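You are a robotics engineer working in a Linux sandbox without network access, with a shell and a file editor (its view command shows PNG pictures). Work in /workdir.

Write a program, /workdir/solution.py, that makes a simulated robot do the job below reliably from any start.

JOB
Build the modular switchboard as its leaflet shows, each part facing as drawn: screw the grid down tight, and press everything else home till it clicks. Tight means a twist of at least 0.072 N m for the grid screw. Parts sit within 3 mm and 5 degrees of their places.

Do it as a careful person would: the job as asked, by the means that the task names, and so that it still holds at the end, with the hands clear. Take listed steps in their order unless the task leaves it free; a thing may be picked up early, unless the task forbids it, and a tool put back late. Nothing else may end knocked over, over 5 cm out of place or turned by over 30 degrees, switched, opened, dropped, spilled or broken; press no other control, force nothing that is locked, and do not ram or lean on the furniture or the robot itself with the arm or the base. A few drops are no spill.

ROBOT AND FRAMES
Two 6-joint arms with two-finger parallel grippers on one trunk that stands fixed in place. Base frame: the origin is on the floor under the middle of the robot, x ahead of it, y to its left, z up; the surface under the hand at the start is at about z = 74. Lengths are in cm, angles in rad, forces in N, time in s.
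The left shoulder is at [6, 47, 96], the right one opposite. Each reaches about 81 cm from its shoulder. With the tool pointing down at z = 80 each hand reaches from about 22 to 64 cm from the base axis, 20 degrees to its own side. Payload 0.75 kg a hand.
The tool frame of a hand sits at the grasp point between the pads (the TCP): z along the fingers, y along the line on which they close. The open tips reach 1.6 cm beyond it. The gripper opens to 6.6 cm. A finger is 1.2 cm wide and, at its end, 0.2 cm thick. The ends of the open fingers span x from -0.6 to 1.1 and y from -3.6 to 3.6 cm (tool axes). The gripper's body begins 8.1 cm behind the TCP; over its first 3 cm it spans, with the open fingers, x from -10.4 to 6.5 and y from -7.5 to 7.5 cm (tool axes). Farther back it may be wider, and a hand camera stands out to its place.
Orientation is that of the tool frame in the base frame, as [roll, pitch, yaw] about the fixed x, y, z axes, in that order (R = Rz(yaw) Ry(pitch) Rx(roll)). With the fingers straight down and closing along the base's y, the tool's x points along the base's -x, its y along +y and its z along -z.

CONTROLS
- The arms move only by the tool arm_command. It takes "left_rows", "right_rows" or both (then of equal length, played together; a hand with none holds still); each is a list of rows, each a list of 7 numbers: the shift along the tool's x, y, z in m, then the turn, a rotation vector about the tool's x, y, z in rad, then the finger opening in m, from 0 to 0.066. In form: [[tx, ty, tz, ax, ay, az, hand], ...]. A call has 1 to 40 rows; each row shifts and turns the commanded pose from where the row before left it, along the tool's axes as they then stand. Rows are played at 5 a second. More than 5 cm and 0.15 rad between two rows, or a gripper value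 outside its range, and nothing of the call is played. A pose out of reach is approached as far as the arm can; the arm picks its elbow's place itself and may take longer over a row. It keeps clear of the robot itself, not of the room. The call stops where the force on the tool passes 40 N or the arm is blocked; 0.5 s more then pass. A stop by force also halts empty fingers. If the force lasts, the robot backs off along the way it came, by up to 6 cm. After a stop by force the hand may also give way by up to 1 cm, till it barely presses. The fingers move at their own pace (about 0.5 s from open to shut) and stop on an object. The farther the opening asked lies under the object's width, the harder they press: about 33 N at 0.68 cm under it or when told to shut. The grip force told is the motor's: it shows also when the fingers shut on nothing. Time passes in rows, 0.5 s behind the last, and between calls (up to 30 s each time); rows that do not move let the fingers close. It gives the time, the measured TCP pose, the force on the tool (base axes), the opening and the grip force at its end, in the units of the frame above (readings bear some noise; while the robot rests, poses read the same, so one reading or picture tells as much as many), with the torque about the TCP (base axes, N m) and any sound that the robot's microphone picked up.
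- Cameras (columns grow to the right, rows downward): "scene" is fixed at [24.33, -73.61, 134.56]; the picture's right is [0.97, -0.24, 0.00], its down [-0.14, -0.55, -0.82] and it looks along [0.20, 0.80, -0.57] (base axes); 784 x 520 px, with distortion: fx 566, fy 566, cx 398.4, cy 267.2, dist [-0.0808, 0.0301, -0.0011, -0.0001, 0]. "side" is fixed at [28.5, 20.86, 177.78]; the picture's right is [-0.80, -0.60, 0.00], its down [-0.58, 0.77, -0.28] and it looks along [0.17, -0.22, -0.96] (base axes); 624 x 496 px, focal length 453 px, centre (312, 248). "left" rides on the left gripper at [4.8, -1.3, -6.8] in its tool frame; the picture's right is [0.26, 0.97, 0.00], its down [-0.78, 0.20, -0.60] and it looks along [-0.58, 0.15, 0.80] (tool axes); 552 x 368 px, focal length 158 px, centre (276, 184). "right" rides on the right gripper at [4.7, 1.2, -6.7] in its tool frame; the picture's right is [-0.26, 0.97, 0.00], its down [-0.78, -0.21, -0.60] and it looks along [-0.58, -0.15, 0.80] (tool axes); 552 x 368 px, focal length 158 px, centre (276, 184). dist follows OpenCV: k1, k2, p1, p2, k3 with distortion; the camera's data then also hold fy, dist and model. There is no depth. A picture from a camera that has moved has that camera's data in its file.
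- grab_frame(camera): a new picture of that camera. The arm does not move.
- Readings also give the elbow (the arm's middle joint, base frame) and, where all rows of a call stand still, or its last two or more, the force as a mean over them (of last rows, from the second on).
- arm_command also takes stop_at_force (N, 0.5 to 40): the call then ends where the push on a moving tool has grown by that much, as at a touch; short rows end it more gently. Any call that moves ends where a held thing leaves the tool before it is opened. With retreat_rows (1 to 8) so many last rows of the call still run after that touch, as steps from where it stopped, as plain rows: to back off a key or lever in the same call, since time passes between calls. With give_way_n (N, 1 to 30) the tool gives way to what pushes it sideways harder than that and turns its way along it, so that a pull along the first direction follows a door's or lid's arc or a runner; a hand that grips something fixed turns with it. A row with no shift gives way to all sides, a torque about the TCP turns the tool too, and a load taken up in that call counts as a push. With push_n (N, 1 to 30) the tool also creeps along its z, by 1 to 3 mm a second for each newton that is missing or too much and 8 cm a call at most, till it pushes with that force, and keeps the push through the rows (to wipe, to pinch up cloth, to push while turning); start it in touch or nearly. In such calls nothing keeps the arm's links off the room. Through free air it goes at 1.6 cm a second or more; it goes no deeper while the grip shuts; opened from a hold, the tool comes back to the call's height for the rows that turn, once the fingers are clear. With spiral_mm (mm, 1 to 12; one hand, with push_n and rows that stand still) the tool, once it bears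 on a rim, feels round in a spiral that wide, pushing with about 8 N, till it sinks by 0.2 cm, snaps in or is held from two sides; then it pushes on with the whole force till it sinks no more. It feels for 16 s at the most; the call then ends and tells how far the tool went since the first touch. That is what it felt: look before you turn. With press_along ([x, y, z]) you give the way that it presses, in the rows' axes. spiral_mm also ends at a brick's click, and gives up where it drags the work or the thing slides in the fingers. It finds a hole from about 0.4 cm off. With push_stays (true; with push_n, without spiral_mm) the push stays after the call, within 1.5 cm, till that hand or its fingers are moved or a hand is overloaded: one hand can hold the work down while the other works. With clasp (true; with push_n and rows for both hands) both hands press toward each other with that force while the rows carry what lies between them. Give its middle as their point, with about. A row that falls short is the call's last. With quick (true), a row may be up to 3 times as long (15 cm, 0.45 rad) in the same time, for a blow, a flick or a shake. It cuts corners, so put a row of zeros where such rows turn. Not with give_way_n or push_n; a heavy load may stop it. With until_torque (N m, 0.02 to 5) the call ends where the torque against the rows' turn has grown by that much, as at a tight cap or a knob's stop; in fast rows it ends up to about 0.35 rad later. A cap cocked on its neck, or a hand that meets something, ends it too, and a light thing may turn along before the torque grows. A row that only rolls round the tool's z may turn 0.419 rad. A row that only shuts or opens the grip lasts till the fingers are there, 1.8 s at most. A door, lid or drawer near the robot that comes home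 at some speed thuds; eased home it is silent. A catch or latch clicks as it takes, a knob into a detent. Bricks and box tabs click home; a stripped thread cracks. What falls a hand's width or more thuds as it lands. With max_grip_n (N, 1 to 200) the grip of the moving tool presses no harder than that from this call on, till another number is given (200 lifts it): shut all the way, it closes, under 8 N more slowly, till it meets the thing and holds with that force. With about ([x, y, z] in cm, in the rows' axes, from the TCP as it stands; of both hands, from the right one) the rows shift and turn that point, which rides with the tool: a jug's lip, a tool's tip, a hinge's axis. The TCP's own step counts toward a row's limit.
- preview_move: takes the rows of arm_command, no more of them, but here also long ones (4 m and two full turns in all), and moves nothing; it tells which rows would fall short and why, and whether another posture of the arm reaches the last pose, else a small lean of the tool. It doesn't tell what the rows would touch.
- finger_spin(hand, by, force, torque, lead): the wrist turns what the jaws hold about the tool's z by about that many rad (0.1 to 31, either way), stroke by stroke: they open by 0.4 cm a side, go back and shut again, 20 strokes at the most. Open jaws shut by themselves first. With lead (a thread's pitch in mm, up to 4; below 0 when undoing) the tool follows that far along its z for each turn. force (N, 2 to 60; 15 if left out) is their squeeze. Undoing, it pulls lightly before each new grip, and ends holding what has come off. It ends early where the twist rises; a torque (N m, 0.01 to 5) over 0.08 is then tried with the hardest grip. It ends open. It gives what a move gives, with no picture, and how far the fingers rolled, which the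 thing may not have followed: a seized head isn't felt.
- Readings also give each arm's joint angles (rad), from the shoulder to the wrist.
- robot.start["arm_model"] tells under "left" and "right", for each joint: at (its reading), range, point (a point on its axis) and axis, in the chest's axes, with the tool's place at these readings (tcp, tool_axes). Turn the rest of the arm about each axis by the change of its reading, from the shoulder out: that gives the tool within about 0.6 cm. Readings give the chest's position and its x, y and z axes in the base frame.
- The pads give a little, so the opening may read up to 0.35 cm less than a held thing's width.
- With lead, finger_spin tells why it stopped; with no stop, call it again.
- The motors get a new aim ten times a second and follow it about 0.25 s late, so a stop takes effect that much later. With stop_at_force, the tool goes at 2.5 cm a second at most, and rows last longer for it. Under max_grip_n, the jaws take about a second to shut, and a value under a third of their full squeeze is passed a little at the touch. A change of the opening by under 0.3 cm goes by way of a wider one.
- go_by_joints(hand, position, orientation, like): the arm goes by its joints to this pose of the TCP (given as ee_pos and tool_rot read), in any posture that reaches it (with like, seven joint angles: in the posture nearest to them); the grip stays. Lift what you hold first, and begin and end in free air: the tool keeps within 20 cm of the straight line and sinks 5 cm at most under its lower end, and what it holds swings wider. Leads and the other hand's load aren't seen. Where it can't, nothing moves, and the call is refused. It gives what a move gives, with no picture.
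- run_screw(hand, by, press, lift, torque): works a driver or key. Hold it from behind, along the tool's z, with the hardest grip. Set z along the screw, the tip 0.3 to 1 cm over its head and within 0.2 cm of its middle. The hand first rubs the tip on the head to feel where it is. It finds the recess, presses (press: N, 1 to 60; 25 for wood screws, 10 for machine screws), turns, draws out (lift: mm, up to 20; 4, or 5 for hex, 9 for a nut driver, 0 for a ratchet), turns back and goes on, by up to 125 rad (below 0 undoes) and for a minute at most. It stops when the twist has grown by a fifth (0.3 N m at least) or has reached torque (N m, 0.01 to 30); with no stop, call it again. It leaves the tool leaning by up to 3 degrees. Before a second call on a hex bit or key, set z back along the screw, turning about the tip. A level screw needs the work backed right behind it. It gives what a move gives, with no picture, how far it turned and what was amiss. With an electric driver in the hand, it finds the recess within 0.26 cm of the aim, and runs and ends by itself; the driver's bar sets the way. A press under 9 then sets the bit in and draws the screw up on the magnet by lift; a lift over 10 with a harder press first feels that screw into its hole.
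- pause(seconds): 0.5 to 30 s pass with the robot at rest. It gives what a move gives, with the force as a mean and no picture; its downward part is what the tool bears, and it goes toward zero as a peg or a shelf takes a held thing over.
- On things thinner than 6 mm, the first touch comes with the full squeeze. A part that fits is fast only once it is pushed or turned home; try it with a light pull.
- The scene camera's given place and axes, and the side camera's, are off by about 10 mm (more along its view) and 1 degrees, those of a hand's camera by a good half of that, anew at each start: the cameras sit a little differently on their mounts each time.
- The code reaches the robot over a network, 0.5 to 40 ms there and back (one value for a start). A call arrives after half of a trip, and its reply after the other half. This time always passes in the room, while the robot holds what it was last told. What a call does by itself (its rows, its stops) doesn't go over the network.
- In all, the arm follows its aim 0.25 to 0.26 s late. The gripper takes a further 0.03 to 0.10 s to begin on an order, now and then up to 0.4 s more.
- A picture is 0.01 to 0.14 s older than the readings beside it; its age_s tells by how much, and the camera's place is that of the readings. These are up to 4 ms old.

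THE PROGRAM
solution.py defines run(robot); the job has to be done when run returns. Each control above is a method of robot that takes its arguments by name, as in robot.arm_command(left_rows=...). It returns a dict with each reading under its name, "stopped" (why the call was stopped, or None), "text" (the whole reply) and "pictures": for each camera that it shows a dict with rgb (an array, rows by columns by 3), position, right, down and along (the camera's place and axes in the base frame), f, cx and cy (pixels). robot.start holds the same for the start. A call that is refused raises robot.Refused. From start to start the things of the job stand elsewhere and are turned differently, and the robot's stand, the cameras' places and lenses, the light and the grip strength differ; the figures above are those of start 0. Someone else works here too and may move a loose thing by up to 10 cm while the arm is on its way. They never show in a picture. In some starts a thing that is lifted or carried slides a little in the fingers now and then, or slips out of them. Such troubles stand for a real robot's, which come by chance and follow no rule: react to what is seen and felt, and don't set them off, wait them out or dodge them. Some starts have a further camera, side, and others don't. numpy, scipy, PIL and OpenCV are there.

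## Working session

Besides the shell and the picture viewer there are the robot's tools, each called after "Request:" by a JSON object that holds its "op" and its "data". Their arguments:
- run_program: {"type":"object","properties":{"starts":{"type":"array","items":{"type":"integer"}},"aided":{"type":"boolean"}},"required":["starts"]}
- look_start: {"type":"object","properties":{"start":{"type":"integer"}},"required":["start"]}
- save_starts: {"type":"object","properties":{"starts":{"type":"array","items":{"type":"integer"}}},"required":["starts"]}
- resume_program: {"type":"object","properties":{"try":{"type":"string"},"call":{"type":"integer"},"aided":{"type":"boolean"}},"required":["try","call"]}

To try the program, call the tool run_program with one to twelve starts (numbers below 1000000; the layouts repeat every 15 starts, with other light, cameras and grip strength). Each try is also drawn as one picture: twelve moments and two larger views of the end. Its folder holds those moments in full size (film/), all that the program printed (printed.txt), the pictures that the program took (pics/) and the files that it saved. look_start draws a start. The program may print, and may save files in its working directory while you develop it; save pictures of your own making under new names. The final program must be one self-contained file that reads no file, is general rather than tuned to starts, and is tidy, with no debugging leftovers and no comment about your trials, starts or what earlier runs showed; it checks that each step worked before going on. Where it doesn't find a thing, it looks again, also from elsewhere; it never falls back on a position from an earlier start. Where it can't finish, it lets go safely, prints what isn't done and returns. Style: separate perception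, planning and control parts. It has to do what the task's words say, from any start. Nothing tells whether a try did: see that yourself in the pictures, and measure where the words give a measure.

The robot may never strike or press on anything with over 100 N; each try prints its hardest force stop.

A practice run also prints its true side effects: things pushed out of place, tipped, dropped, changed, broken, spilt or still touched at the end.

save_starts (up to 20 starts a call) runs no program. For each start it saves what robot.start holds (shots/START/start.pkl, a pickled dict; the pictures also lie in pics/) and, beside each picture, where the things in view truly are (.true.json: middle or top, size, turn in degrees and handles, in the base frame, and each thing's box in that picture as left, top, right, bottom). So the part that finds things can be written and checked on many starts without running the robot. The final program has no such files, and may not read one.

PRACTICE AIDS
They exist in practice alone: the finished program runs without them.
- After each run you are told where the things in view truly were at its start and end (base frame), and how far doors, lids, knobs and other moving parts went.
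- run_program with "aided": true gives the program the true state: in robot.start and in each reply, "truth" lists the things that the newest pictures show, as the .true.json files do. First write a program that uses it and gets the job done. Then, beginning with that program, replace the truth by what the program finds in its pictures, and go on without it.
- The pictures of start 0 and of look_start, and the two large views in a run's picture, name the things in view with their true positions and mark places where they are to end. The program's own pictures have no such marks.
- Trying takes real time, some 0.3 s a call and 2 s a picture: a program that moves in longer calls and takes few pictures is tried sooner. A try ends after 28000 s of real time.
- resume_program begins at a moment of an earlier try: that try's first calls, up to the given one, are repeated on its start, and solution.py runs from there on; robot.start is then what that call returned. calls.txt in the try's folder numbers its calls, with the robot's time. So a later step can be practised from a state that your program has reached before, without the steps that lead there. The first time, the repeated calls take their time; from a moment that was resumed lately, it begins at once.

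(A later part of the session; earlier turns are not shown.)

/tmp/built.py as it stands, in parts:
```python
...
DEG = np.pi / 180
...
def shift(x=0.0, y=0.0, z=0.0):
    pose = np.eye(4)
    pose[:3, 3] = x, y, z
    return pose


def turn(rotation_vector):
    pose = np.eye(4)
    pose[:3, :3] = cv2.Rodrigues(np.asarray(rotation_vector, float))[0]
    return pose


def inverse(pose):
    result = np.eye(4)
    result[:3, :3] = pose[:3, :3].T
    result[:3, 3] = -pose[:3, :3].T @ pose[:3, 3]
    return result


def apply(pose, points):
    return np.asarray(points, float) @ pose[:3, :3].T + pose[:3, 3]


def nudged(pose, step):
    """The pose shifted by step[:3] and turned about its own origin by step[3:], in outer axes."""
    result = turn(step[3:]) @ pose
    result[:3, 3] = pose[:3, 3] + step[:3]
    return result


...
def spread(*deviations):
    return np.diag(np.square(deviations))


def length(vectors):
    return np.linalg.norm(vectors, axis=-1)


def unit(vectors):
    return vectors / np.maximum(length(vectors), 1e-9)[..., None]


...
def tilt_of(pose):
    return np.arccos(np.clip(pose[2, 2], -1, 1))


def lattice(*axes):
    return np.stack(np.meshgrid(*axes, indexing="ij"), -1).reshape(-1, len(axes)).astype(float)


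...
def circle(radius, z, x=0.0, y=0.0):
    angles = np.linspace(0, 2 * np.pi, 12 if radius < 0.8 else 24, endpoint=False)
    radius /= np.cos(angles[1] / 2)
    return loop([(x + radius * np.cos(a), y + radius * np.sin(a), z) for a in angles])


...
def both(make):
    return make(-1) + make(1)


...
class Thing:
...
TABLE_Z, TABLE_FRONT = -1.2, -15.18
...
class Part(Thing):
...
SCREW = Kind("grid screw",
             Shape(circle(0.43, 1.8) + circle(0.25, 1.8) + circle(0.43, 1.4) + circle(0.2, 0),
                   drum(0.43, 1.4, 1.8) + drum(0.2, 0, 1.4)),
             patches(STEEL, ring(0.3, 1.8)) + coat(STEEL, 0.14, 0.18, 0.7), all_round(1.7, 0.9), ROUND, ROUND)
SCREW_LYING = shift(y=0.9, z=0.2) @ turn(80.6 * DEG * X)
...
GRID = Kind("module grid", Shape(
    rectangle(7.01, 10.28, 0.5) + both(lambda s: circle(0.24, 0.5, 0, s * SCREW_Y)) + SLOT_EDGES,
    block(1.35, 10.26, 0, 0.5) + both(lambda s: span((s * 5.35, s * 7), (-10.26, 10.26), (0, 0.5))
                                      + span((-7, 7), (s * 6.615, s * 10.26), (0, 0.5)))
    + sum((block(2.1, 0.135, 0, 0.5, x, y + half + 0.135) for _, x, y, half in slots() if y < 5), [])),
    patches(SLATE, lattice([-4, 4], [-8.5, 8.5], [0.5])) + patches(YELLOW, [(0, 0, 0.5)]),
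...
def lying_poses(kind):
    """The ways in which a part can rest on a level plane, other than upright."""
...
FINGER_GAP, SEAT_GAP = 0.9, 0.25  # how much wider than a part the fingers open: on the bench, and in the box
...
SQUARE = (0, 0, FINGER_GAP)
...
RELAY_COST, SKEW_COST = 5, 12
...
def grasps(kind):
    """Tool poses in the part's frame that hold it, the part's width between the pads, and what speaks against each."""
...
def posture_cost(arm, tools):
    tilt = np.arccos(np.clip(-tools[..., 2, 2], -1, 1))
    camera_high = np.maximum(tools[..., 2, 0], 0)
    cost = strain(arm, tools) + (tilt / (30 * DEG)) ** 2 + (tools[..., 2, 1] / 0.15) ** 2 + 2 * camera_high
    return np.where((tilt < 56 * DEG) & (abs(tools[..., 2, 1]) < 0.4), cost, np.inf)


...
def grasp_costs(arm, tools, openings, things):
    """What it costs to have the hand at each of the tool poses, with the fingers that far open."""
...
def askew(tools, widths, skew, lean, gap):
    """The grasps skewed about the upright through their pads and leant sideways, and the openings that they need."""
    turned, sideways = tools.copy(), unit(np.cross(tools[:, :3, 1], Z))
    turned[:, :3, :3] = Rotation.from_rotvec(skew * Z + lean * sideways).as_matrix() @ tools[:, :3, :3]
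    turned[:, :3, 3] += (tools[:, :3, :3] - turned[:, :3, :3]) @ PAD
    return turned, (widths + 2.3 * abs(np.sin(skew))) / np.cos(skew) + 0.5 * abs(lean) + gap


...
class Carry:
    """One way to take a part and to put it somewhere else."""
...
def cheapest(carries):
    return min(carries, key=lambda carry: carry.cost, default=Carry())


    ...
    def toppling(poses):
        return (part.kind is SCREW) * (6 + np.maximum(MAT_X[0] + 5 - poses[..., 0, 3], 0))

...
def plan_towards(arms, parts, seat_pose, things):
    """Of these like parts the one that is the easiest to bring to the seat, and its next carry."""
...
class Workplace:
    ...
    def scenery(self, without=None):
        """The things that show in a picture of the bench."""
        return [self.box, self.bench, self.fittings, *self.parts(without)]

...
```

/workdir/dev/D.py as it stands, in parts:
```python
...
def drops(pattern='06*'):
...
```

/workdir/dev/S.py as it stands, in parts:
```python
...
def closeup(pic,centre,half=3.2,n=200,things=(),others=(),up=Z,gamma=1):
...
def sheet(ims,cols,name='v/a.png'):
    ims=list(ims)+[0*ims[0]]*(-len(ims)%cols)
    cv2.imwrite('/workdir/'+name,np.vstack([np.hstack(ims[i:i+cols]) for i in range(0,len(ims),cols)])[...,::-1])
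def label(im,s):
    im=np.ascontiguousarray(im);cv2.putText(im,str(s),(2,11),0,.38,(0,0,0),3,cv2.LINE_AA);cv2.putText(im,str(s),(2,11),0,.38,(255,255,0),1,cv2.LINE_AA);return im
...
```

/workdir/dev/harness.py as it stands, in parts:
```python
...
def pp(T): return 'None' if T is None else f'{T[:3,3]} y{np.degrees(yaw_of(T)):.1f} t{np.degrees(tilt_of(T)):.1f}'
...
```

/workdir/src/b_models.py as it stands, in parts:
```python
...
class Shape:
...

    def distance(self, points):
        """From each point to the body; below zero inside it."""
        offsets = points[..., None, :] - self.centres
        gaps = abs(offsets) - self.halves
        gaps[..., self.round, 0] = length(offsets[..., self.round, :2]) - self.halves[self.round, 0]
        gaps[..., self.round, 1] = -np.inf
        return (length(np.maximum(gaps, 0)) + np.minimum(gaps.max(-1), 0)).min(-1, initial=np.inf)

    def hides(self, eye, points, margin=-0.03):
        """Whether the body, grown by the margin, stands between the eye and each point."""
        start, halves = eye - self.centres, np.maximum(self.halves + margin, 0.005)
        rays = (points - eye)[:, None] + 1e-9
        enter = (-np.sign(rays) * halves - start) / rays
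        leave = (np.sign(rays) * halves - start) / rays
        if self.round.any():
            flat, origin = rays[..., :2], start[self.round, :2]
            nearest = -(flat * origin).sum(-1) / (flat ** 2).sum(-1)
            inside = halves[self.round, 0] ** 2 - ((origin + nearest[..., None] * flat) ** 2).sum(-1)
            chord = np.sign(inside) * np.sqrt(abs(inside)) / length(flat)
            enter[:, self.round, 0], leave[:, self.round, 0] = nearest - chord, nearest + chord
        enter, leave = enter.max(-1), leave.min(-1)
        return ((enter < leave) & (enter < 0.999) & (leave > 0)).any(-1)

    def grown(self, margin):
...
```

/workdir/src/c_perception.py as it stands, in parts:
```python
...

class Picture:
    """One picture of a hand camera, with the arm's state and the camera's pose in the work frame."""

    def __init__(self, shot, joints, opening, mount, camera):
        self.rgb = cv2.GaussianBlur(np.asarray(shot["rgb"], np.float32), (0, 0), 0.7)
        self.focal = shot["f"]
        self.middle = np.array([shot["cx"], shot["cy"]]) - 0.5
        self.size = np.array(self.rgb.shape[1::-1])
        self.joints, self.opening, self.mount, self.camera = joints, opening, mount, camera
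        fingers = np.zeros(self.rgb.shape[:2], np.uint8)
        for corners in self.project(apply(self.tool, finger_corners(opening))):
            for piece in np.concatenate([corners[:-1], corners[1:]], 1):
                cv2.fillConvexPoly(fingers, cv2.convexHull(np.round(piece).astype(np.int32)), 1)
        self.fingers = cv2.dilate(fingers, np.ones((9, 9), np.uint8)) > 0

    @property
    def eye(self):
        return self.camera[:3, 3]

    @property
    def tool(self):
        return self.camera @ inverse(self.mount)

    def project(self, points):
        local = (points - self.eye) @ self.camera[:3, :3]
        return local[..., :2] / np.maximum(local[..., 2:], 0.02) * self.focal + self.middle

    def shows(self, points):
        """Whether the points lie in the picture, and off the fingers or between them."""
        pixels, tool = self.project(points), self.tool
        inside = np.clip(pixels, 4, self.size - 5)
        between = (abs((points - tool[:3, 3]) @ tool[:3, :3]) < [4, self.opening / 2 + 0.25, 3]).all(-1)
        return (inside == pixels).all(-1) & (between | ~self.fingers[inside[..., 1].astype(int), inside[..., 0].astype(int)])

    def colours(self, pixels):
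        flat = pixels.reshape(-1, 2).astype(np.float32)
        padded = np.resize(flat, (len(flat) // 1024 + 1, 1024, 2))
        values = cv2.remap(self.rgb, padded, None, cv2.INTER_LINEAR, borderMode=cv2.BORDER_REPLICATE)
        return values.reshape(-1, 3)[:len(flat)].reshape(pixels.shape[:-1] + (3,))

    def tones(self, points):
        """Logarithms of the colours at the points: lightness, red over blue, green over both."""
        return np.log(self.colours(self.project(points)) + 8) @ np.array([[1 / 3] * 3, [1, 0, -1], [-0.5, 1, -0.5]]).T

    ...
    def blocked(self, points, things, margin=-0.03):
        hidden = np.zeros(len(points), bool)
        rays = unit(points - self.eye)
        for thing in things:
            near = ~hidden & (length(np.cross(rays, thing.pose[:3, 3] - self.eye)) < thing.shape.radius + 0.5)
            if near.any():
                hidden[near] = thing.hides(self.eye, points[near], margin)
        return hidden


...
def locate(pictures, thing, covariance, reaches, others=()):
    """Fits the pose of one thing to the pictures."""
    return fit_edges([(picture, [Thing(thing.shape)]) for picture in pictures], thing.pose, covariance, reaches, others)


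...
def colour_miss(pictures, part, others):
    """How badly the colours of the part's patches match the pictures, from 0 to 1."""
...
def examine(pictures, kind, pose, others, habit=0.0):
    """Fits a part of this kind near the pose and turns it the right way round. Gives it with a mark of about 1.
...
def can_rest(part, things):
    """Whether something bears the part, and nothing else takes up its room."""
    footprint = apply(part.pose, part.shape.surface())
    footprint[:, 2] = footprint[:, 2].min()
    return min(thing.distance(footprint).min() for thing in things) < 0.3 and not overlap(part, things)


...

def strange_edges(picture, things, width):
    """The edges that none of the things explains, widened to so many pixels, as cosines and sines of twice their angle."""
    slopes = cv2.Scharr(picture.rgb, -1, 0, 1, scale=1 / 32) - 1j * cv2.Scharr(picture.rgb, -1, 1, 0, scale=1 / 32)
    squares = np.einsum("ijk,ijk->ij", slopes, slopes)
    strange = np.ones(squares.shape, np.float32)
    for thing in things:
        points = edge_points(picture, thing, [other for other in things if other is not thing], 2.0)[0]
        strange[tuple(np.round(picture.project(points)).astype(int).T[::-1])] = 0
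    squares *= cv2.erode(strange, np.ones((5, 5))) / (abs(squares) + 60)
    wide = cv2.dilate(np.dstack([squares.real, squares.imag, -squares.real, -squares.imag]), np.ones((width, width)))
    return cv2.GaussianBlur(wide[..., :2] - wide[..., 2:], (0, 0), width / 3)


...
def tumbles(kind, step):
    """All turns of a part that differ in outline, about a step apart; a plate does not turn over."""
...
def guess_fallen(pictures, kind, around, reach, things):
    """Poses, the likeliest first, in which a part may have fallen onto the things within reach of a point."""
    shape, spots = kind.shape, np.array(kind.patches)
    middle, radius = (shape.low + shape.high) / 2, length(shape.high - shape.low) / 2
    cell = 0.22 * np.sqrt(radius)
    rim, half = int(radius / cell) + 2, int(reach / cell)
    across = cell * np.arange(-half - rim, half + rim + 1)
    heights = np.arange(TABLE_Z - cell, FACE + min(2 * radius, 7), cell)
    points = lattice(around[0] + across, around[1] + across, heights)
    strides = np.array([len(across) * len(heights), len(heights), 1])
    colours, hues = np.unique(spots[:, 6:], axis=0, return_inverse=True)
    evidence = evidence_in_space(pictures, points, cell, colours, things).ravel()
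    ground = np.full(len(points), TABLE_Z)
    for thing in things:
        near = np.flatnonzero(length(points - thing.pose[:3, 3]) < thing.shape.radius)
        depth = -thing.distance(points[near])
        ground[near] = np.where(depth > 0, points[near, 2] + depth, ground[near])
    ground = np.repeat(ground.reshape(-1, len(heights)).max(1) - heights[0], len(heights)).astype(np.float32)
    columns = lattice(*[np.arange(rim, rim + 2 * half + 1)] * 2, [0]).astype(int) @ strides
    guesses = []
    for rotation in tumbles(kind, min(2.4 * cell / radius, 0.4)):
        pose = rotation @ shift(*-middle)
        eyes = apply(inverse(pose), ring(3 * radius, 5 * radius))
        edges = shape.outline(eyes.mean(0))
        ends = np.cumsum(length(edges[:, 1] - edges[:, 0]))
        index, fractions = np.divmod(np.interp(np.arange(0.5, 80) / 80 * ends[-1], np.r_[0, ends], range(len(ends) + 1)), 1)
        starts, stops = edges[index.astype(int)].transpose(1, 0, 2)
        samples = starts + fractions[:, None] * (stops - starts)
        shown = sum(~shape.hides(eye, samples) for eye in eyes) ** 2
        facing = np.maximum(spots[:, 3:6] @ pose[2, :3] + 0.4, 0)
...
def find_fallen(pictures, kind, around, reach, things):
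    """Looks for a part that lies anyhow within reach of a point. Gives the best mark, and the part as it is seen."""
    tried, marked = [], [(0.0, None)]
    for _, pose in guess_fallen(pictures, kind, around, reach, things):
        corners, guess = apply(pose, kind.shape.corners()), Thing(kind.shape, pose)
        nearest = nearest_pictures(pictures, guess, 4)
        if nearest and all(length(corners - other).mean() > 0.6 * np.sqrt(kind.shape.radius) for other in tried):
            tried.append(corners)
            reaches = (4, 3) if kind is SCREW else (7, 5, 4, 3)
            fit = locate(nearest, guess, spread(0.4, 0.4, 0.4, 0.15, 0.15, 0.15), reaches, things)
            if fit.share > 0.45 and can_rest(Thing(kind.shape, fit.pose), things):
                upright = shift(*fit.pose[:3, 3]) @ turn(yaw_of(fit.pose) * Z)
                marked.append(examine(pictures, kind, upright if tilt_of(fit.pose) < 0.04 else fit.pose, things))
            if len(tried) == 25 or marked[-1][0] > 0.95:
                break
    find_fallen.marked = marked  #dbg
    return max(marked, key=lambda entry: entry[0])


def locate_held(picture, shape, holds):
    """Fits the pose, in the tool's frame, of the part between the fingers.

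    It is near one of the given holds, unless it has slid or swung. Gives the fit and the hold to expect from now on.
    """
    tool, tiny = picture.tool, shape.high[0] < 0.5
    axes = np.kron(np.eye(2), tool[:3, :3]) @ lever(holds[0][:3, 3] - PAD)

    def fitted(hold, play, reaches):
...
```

```bash
cd /workdir && sleep 200; cat /tmp/bash_jobs.1000/cdaf7ffcceab/stdout | tail -n +8; kill -- -$(cat /tmp/bash_jobs.1000/cdaf7ffcceab/pid)
```

```text
12.6 screw [ -0.6 -36.4   0.3] t89 other:5>t0 other:5>t0 other:5>t0 41>t0 1>t0 413s ([], 0.75, np.float64(0.2))
12.7 screw [  9.6 -17.6   0.3] t178 FAIL 24s ([], 0.76, np.float64(0.4))
12.9 grid [-2.2 14.1  4.8] t9 0>t0 0s 
2.0 switch [-1.1  1.1  2. ] t71 10>t0 0>t0 4s 
2.2 screw [1.6 1.6 0.9] t47 14>t0 0>t0 25s ([], 0.6, np.float64(0.9))
2.3 screw [ 15.8 -12.1   0.9] t0 3>t0 0s ([(0.96, np.float64(0.1))], 0.95, np.float64(0.1))
2.4 bar [  8.8 -15.8   0.7] t0 12>t0 5>t0 6s 
2.5 indicator [ 4.4 -0.2  1.7] t86 FAIL 14s 
```

```bash
cd /workdir && cat > /tmp/a.py <<'EOF'
from dev.D import *
ims=[]
for tag,kind,at,P,things,c,J in drops():
    if tag not in ('1.1','12.6','12.7','6.6'): continue
    th=J.scenery();best=None
    for yaw in np.arange(0,360,20)*DEG:
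        pose=shift(*c[:2],.66*(tag=='6.6'))@turn(yaw*Z)@SCREW_LYING
        f=locate(P,Thing(SCREW.shape,pose),spread(.2,.2,.05,.1,.1,.2),(4,3,2),th)
        if best is None or f.score>best.score: best=f
    part=Part(SCREW,best.pose);print(tag,best.found,best.sought,pp(best.pose),colour_miss(P,part,th))
    for p in P:
        cc=apply(best.pose,.9*Z)
        ims+=[label(closeup(p,cc,1.8,190),f'{tag} d{length(p.eye-cc):.0f}'),closeup(p,cc,1.8,190,[part],th)]
        t=p.tones(apply(best.pose,lattice([0],[0],[.3,.7,1.1,1.6])))-p.mat_tone;print('  ',t[:,0],t[:,1],t[:,2])
sheet(ims,8)
EOF
python3 - < /tmp/a.py
```

```text
1.1 66 80 [  6.15 -27.16   0.19] y-86.4 t84.7 0.19787831488086674
   [-0.5  -0.32 -0.25  0.41] [0.5  0.38 0.4  0.38] [-0.01 -0.01 -0.02 -0.01]
   [-0.1  -0.32 -0.36  0.07] [0.21 0.3  0.39 0.44] [-0.02 -0.02 -0.02 -0.01]
   [0.49 0.17 0.08 0.24] [0.46 0.48 0.52 0.43] [-0.   -0.   -0.01 -0.02]
   [-0.01 -0.29 -0.23  0.53] [0.42 0.42 0.43 0.54] [-0.01 -0.   -0.02  0.  ]
12.6 75 108 [ -1.   -37.29   0.18] y153.1 t82.0 0.17090674701617278
   [-0.05 -0.17  0.44  0.03] [0.52 0.54 0.49 0.47] [ 0.   -0.01 -0.01 -0.01]
   [0.15 0.12 0.15 0.39] [0.08 0.14 0.24 0.37] [-0.01 -0.02 -0.02 -0.01]
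   [-0.    0.01 -0.02  0.15] [0.43 0.47 0.43 0.42] [-0.03 -0.01 -0.01 -0.02]
   [-0.09  0.02  0.16  0.8 ] [0.49 0.49 0.43 0.4 ] [-0.02 -0.01 -0.03 -0.01]
12.7 60 77 [  8.93 -16.89   0.2 ] y42.8 t81.5 0.2696527509404605
   [ 0.31  0.25 -0.22  0.26] [0.46 0.42 0.39 0.43] [-0.02 -0.02 -0.02 -0.01]
   [-0.07 -0.23 -0.17 -0.34] [0.44 0.57 0.56 0.55] [-0.06 -0.06 -0.07 -0.02]
   [ 0.27 -0.1  -0.41  0.37] [0.4  0.38 0.43 0.41] [-0.03 -0.04 -0.06 -0.01]
   [-0.18 -0.08 -0.17  0.81] [0.36 0.4  0.32 0.36] [-0.04 -0.02 -0.03 -0.01]
6.6 60 79 [3.02 0.1  0.87] y-125.4 t79.9 0.37108634340048796
   [-0.02 -0.07 -0.22  0.21] [0.19 0.45 0.61 0.72] [-0.12 -0.07 -0.03 -0.01]
   [ 0.24  0.24  0.12 -0.07] [0.15 0.44 0.68 0.89] [-0.1  -0.07 -0.04 -0.  ]
   [0.45 0.33 0.14 0.14] [0.13 0.31 0.41 0.63] [-0.07 -0.06 -0.07 -0.04]
   [ 0.01  0.28 -0.07 -0.25] [0.26 0.5  0.67 0.63] [-0.08 -0.03 -0.01 -0.03]
```

View /workdir/v/a.png

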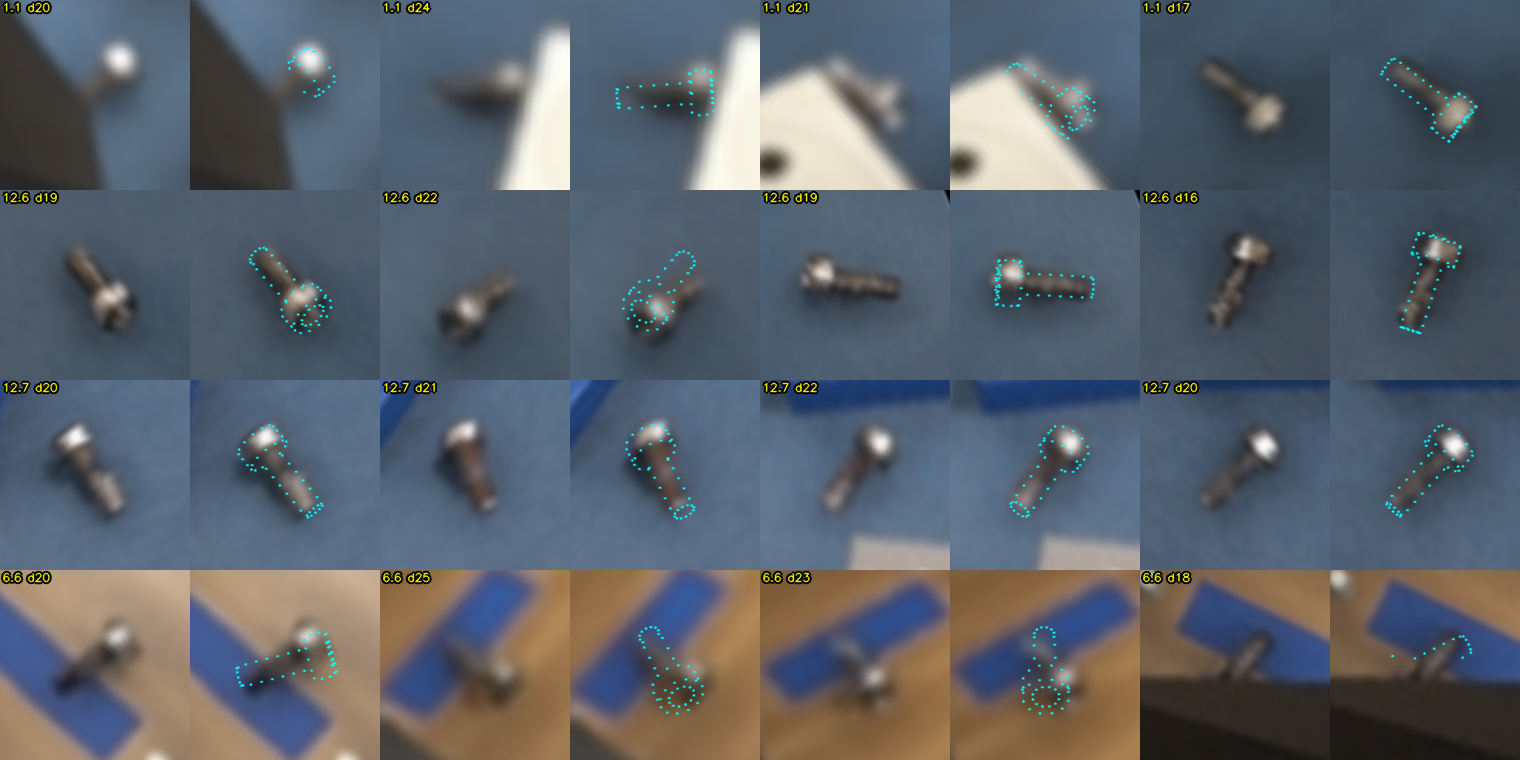

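```bash
cd /workdir && cat > /tmp/a.py <<'EOF'
from dev.ed import sub
sub('d','''def plan_direct(arms, kind, pose, goals, things, gap=FINGER_GAP, manners=(SQUARE,)):
...
    return cheapest(carries)
''','''def plan_takes(arms, kind, pose, things, manners=(SQUARE,)):
    """For each arm its best grasps of a part: their numbers, and for each the cost, the tool's pose and the opening."""
    tools, widths, drawbacks = grasps(kind)
    takes, openings = map(np.array, zip(*(askew(pose @ tools, widths, *manner) for manner in manners)))
    options = []
    for arm in arms:
        costs = np.array([grasp_costs(arm, *each, things) for each in zip(takes, openings)])
        costs += SKEW_COST * length(np.subtract(manners, SQUARE))[:, None] + drawbacks
        usable = np.argsort(costs.min(0))[:min(np.isfinite(costs.min(0)).sum(), 150)]
        best = costs.argmin(0)[usable], usable
        options += [(arm, usable, costs[best], takes[best], openings[best])] if len(usable) else []
    return options


def plan_direct(arms, kind, pose, goals, things, gap=FINGER_GAP, options=None):
    """The best way to move a part to one of the goals in a single grasp, which opens by the gap there."""
    tools, widths, _ = grasps(kind)
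    options, carries = plan_takes(arms, kind, pose, things) if options is None else options, []
    for (arm, usable, costs, takes, openings), goal in itertools.product(options, goals):
        total = costs + 1.5 * grasp_costs(arm, goal @ tools[usable], widths[usable] + gap, things)
        i, grasp = total.argmin(), usable[total.argmin()]
        carries.append(Carry(total[i], arm, inverse(pose) @ takes[i], openings[i], inverse(tools[grasp]), widths[grasp], goal))
    return cheapest(carries)
''')
sub('d','''    tools, widths, drawbacks = grasps(part.kind)

    def ease(ends):
...
        return costs
''','''    tools, options = grasps(part.kind)[0], plan_takes(arms, part.kind, part.pose, things, manners)

    def ease(ends):
        costs = np.full(len(places), np.inf)
        for arm, usable, there, *_ in ends:
            place, grasp = np.nonzero(places[:, 2, :3] @ tools[usable, :3, 2].T < -np.cos(STEEPEST))
            np.minimum.at(costs, place, there[grasp] + posture_cost(arm, places[place] @ tools[usable[grasp]]))
        return costs
''')
sub('d','''    rough = ease([askew(part.pose @ tools, widths, *manner) for manner in manners]) + toppling(places)
    if goals:
        rough += ease([(goal @ tools, widths + SEAT_GAP) for goal in goals])
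''','''    rough = ease(options) + toppling(places)
    if goals:
        seating = [(0, 0, SEAT_GAP)]
        rough += ease(sum((plan_takes(arms, part.kind, goal, things, seating) for goal in goals[:2]), []))
''')
sub('d','things, manners=manners)\n        first.cost','things, options=options)\n        first.cost')
sub('d','''        costs += SKEW_COST * length(np.subtract(manners, SQUARE))[:, None] + drawbacks''','''        costs += SKEW_COST * length(np.subtract(manners, manners[0]))[:, None] + drawbacks''')
sub('d','''AWKWARD = [*lattice(np.arange(-45, 46, 15) * DEG, [0], [FINGER_GAP]), *lattice([0], np.arange(-20, 21, 10) * DEG, [0.4])]
''','''AWKWARD = [SQUARE, *lattice(np.array([-45, -30, -15, 15, 30, 45]) * DEG, [0], [FINGER_GAP]),
           *lattice([0], np.arange(-20, 21, 10) * DEG, [0.4])]
STEEPEST = 56 * DEG  # how far the fingers may lean from straight down
''')
sub('d','(tilt < 56 * DEG)','(tilt < STEEPEST)')
sub('d','''        return plan_direct(arms, kind, part.pose, goals, around, SEAT_GAP) if tilt_of(part.pose) < 0.5 else Carry()
''','''        facing_shows = tilt_of(part.pose) < 0.5 or kind.symmetry == kind.outlines
        return plan_direct(arms, kind, part.pose, goals, around, SEAT_GAP) if facing_shows else Carry()
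''')
sub('d','shallow, shaft_hidden = point[2] > kind.grips[0][0][2],','unusual, shaft_hidden = point[2] != kind.grips[0][0][2],')
sub('d','8 * shallow +','8 * unusual +')
sub('b','for z in (3.0, 3.4) for','for z in (3.0, 3.4, 2.6) for')
EOF
python3 - < /tmp/a.py; cat > /tmp/a.py <<'EOF'
from dev.D import *
import cProfile,pstats
for tag,kind,at,P,things,c,J in drops():
    if tag!='1.1': continue
    part=Part(SCREW,shift(6.15,-27.16,.2)@turn(-86.4*DEG*Z)@turn(80.6*DEG*X));J.loose.append(part);J.built.append(Part(GRID,shift(z=4.1)));seat=J.seats[3]
    for name in('plan_relay','plan_direct','free_places','plan_takes'):
        def wrap(f,name=name):
            def g(*a,**k):
                t=time.time();r=f(*a,**k)
                if time.time()-t>1 or name=='plan_relay': print(' ',name,f'{time.time()-t:.1f}s',getattr(r,'cost',''))
                return r
            return g
        S.__dict__[name]=wrap(S.__dict__[name])
    p,carry=plan_towards(J.arms,[part],shift(z=seat.release)@seat.pose,J.things());print(carry.cost,carry.final,carry.goal is not None and pp(carry.goal))
EOF
python3 - < /tmp/a.py
```

```text
  plan_relay 1.3s inf
  plan_takes 1.4s 
  plan_relay 1.4s inf
  plan_takes 1.2s 
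  plan_relay 3.6s 54.97593931643796
54.97593931643796 False [  1.4 -35.6   0.2] y0.0 t80.6
```

```bash
cd /workdir && cat > /tmp/a.py <<'EOF'
from dev.ed import sub
sub('b','''    def hides(self, eye, points, margin=-0.03):
        """Whether the body, grown by the margin, stands between the eye and each point."""
''','''    def meets(self, eye, points, margin):
        """After which fraction of the way from the eye to each point a ray meets the body, grown by the margin."""
''')
sub('b','''        return ((enter < leave) & (enter < 0.999) & (leave > 0)).any(-1)
''','''        return np.where((enter < leave) & (leave > 0), enter, np.inf).min(-1, initial=np.inf)

    def hides(self, eye, points):
        return self.meets(eye, points, -0.03) < 0.999
''')
sub('b','''    def hides(self, eye, points, margin=-0.03):
        back = inverse(self.pose)
        return self.shape.hides(apply(back, eye), apply(back, points), margin)
''','''    def meets(self, eye, points, margin=0.0):
        back = inverse(self.pose)
        return self.shape.meets(apply(back, eye), apply(back, points), margin)

    @property
    def middle(self):
        return apply(self.pose, self.shape.middle)
''')
sub('b','''    def distance(self, points):
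        """From each point''','''    @property
    def middle(self):
        return (self.low + self.high) / 2

    def distance(self, points):
        """From each point''')
sub('c','hidden[near] = thing.hides(self.eye, points[near], margin)','hidden[near] = thing.meets(self.eye, points[near], margin) < 0.999')
sub('c','''def strange_edges(picture, things, width):''','''def ground_under(points, things):
    """The points, set down from high above onto the things."""
    sky, low = 1e5 * Z, points * [1, 1, 0] + TABLE_Z * Z
    fractions = np.minimum(np.min([thing.meets(sky, low) for thing in things], 0), 1)
    return sky + fractions[:, None] * (low - sky)


def rested(kind, pose, things):
    """The pose, set level on what bears it if it is nearly so."""
    for rest in (shift(), *lying_poses(kind)[:1]):
        if abs(tilt_of(pose) - tilt_of(rest)) < 0.4 / kind.shape.radius:
            hinge = unit(np.cross(Z, pose[:3, 2])) * (tilt_of(rest) - tilt_of(pose))
            level = nudged(pose @ shift(*kind.shape.middle), np.r_[0, 0, 0, hinge]) @ shift(*-kind.shape.middle)
            feet = apply(level, kind.shape.edges[:, 0])
            gap = (feet - ground_under(feet, things))[:, 2].min()
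            if abs(gap) < 0.4 and not kind.plate:
                return shift(z=-gap) @ level
    return pose


def strange_edges(picture, things, width):''')
sub('c','''    middle, radius = (shape.low + shape.high) / 2, length(shape.high - shape.low) / 2
''','''    radius = length(shape.high - shape.middle)
''')
sub('c','''    ground = np.full(len(points), TABLE_Z)
...
len(heights)).astype(np.float32)
''','''    ground = np.repeat(np.float32(ground_under(points[::len(heights)], things)[:, 2] - heights[0]), len(heights))
''')
sub('c','pose = rotation @ shift(*-middle)','pose = rotation @ shift(*-shape.middle)')
sub('c','''            reaches = (4, 3) if kind is SCREW else (7, 5, 4, 3)
...
fit.pose, things))
''','''            fit = locate(nearest, guess, spread(0.4, 0.4, 0.4, 0.15, 0.15, 0.15), (7, 5, 4, 3), things)
            if fit.share > 0.45 and can_rest(Thing(kind.shape, fit.pose), things):
                marked.append(examine(pictures, kind, rested(kind, fit.pose, things), things))
''')
sub('c','''def locate_held(picture, shape, holds):''','''def specks(picture, points, window):
    """How much the picture, at a lattice of points, stands out from the ground within a window of them."""
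    rgb = picture.colours(picture.project(points))
    change = np.log((rgb + 8) / (cv2.medianBlur(np.uint8(rgb), window) + 8.0)) @ TONES
    return np.float32(np.clip(length(change * [1, 1.5, 1.5]) - 0.08, 0, 0.5) * picture.shows(points))


def match_screw(pictures, point, things):
    """Fits a screw's silhouette to the specks near a point. Gives a mark of about 1, and the screw as it is seen."""
    cell, offsets, views = 0.08, lattice(*[np.linspace(-0.8, 0.8, 17)] * 3), []
    for picture in pictures:
        if picture.shows(point[None])[0] and not picture.blocked(point[None], things)[0]:
            across = unit(np.cross(point - picture.eye, X))
            axes = np.array([across, unit(np.cross(point - picture.eye, across))])
            patch = specks(picture, point + cell * lattice(*[range(-40, 41)] * 2).reshape(81, 81, 2) @ axes, 27)
            views.append((axes, patch, tuple(np.round(offsets @ axes.T / cell + 20).astype(int).T)))
    if len(views) < 2:
        return 0.0, None
    drums = [np.array(circle(r, z - h) + circle(r, z + h))[:, 0] for _, _, z, r, _, h, _ in SCREW.shape.solids]
    marked = []
    for rotation in tumbles(SCREW, 0.17):
        pose, marks = rotation @ shift(*-SCREW.shape.middle), 0
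        for axes, patch, places in views:
            figure = np.zeros((41, 41), np.float32)
            for rims in drums:
                cv2.fillConvexPoly(figure, cv2.convexHull(np.int32(apply(pose, rims) @ axes[::-1].T / cell + 20.5)), 1)
            match = cv2.matchTemplate(patch, cv2.GaussianBlur(figure, (0, 0), 1.3), cv2.TM_CCOEFF_NORMED)
            marks = marks + (0.3 * match + 0.7 * cv2.dilate(match, np.ones((5, 5))))[places] / len(views)
        marked.append((marks.max(), shift(*point + offsets[marks.argmax()]) @ pose))
    mark, pose = max(marked, key=lambda entry: entry[0])
    return mark, Part(SCREW, rested(SCREW, pose, things))


def find_screws(pictures, around, reach, things):
    """Looks for screws that lie anyhow within reach of a point. Gives the likeliest ones, each after its mark."""
    axis = np.arange(-reach - 2, reach + 2, 0.2)
    points = ground_under(lattice(around[0] + axis, around[1] + axis, [0]), things) + 0.35 * Z
    total, weights = 0, 0.3
    for picture in pictures:
        weight = picture.shows(points) * ~picture.blocked(points, things) * (15 / length(points - picture.eye)) ** 2
        total, weights = total + weight * specks(picture, points.reshape(len(axis), -1, 3), 11).ravel(), weights + weight
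    total = (total / weights).reshape(len(axis), -1)
    alone = cv2.GaussianBlur(total, (0, 0), 2) - 2 * cv2.GaussianBlur(total, (0, 0), 6)
    peaks = np.flatnonzero(alone == cv2.dilate(alone, np.ones((11, 11))))
    peaks = peaks[abs(points[peaks, :2] - around[:2]).max(1) < reach]
    peaks = peaks[np.argsort(-alone.ravel()[peaks])[:6]]
    find_screws.peaks = points[peaks], alone.ravel()[peaks]  #dbg
    return sorted((match_screw(pictures, point, things) for point in points[peaks]), key=lambda entry: -entry[0])


def locate_held(picture, shape, holds):''')
sub('c','''+ 8) @ np.array([[1 / 3] * 3, [1, 0, -1], [-0.5, 1, -0.5]]).T''','''+ 8) @ TONES''')
sub('c','''        """Logarithms of the colours at the points: lightness, red over blue, green over both."""
''','')
sub('c','''

class Picture:''','''
TONES = np.array([[1 / 3] * 3, [1, 0, -1], [-0.5, 1, -0.5]]).T  # lightness, red over blue, green over both


class Picture:''')
EOF
python3 - < /tmp/a.py; cat > dev/t27.py <<'EOF'
from dev.D import *
ims=[]
for tag,kind,at,P,things,c,J in drops():
    if kind is not SCREW: continue
    th=J.scenery();t=time.time();M=[m for m in find_screws(P,c[:2]+np.random.default_rng(0).uniform(-5,5,2),10,th) if m[1]]
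    print(tag,[f'{m:.2f} e{length(p.middle-c):.1f} t{tilt_of(p.pose)/DEG:.0f}' for m,p in M[:4]],'peaks',np.round(length(find_screws.peaks[0]-c)),f'{time.time()-t:.1f}s')
    part=min((p for _,p in M),key=lambda p:length(p.middle-c))
    p=max(P,key=lambda p:p.shows(c[None])[0]*(1+(not p.blocked(c[None],th)[0]))/length(p.eye-c))
    ims.append(label(closeup(p,c,2,200,[part],th),tag))
sheet(ims,6)
EOF
python3 -m dev.t27
```

```text
1.1 ['0.79 e0.1 t81', '0.65 e5.9 t110', '0.64 e4.9 t140', '0.64 e4.2 t80'] peaks [0. 6. 8. 7. 5. 5.] 6.9s
1.7 ['0.69 e6.0 t140', '0.68 e12.7 t90', '0.60 e12.1 t180', '0.52 e5.6 t80'] peaks [12.  5. 14.  9.  6. 11.] 3.0s
12.6 ['0.95 e0.1 t81', '0.67 e10.4 t81', '0.65 e11.1 t20', '0.55 e8.1 t90'] peaks [ 0.  9.  8. 10. 12. 11.] 5.2s
12.7 ['0.80 e0.1 t81', '0.67 e8.9 t10', '0.64 e6.6 t170'] peaks [ 0. 10. 12. 14.  7. 14.] 3.0s
2.2 ['0.69 e3.7 t110', '0.63 e5.4 t81', '0.58 e3.0 t100', '0.54 e7.6 t90'] peaks [6. 3. 9. 3. 8. 8.] 6.9s
2.3 ['0.94 e0.1 t0', '0.76 e13.5 t110', '0.75 e6.1 t10', '0.70 e3.4 t90'] peaks [ 6.  1.  5. 14.  3.  6.] 5.7s
3.1 ['0.97 e0.1 t0', '0.60 e8.3 t180', '0.55 e9.8 t120', '0.47 e7.6 t170'] peaks [ 1. 11.  9. 12.  8.  8.] 6.4s
3.5 ['0.70 e1.4 t40', '0.67 e3.9 t100', '0.52 e4.9 t140', '0.46 e8.7 t100'] peaks [5. 5. 8. 1. 5. 9.] 4.3s
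4.2 ['0.66 e9.8 t120', '0.63 e8.4 t30', '0.61 e11.1 t170', '0.60 e4.8 t80'] peaks [ 8.  9. 11.  8. 12.  5.] 6.7s
4.6 ['0.79 e10.7 t110', '0.52 e10.4 t40', '0.45 e8.3 t80'] peaks [11.  9.  8. 10.  8. 11.] 4.2s
6.1 ['0.58 e14.0 t50', '0.54 e8.8 t150', '0.53 e9.9 t20', '0.48 e8.7 t70'] peaks [ 8. 14. 12. 11.  8. 13.] 3.8s
6.6 ['0.79 e5.5 t90', '0.75 e5.3 t120', '0.69 e1.7 t90', '0.63 e1.1 t70'] peaks [5. 6. 2. 1. 7. 9.] 6.6s
```

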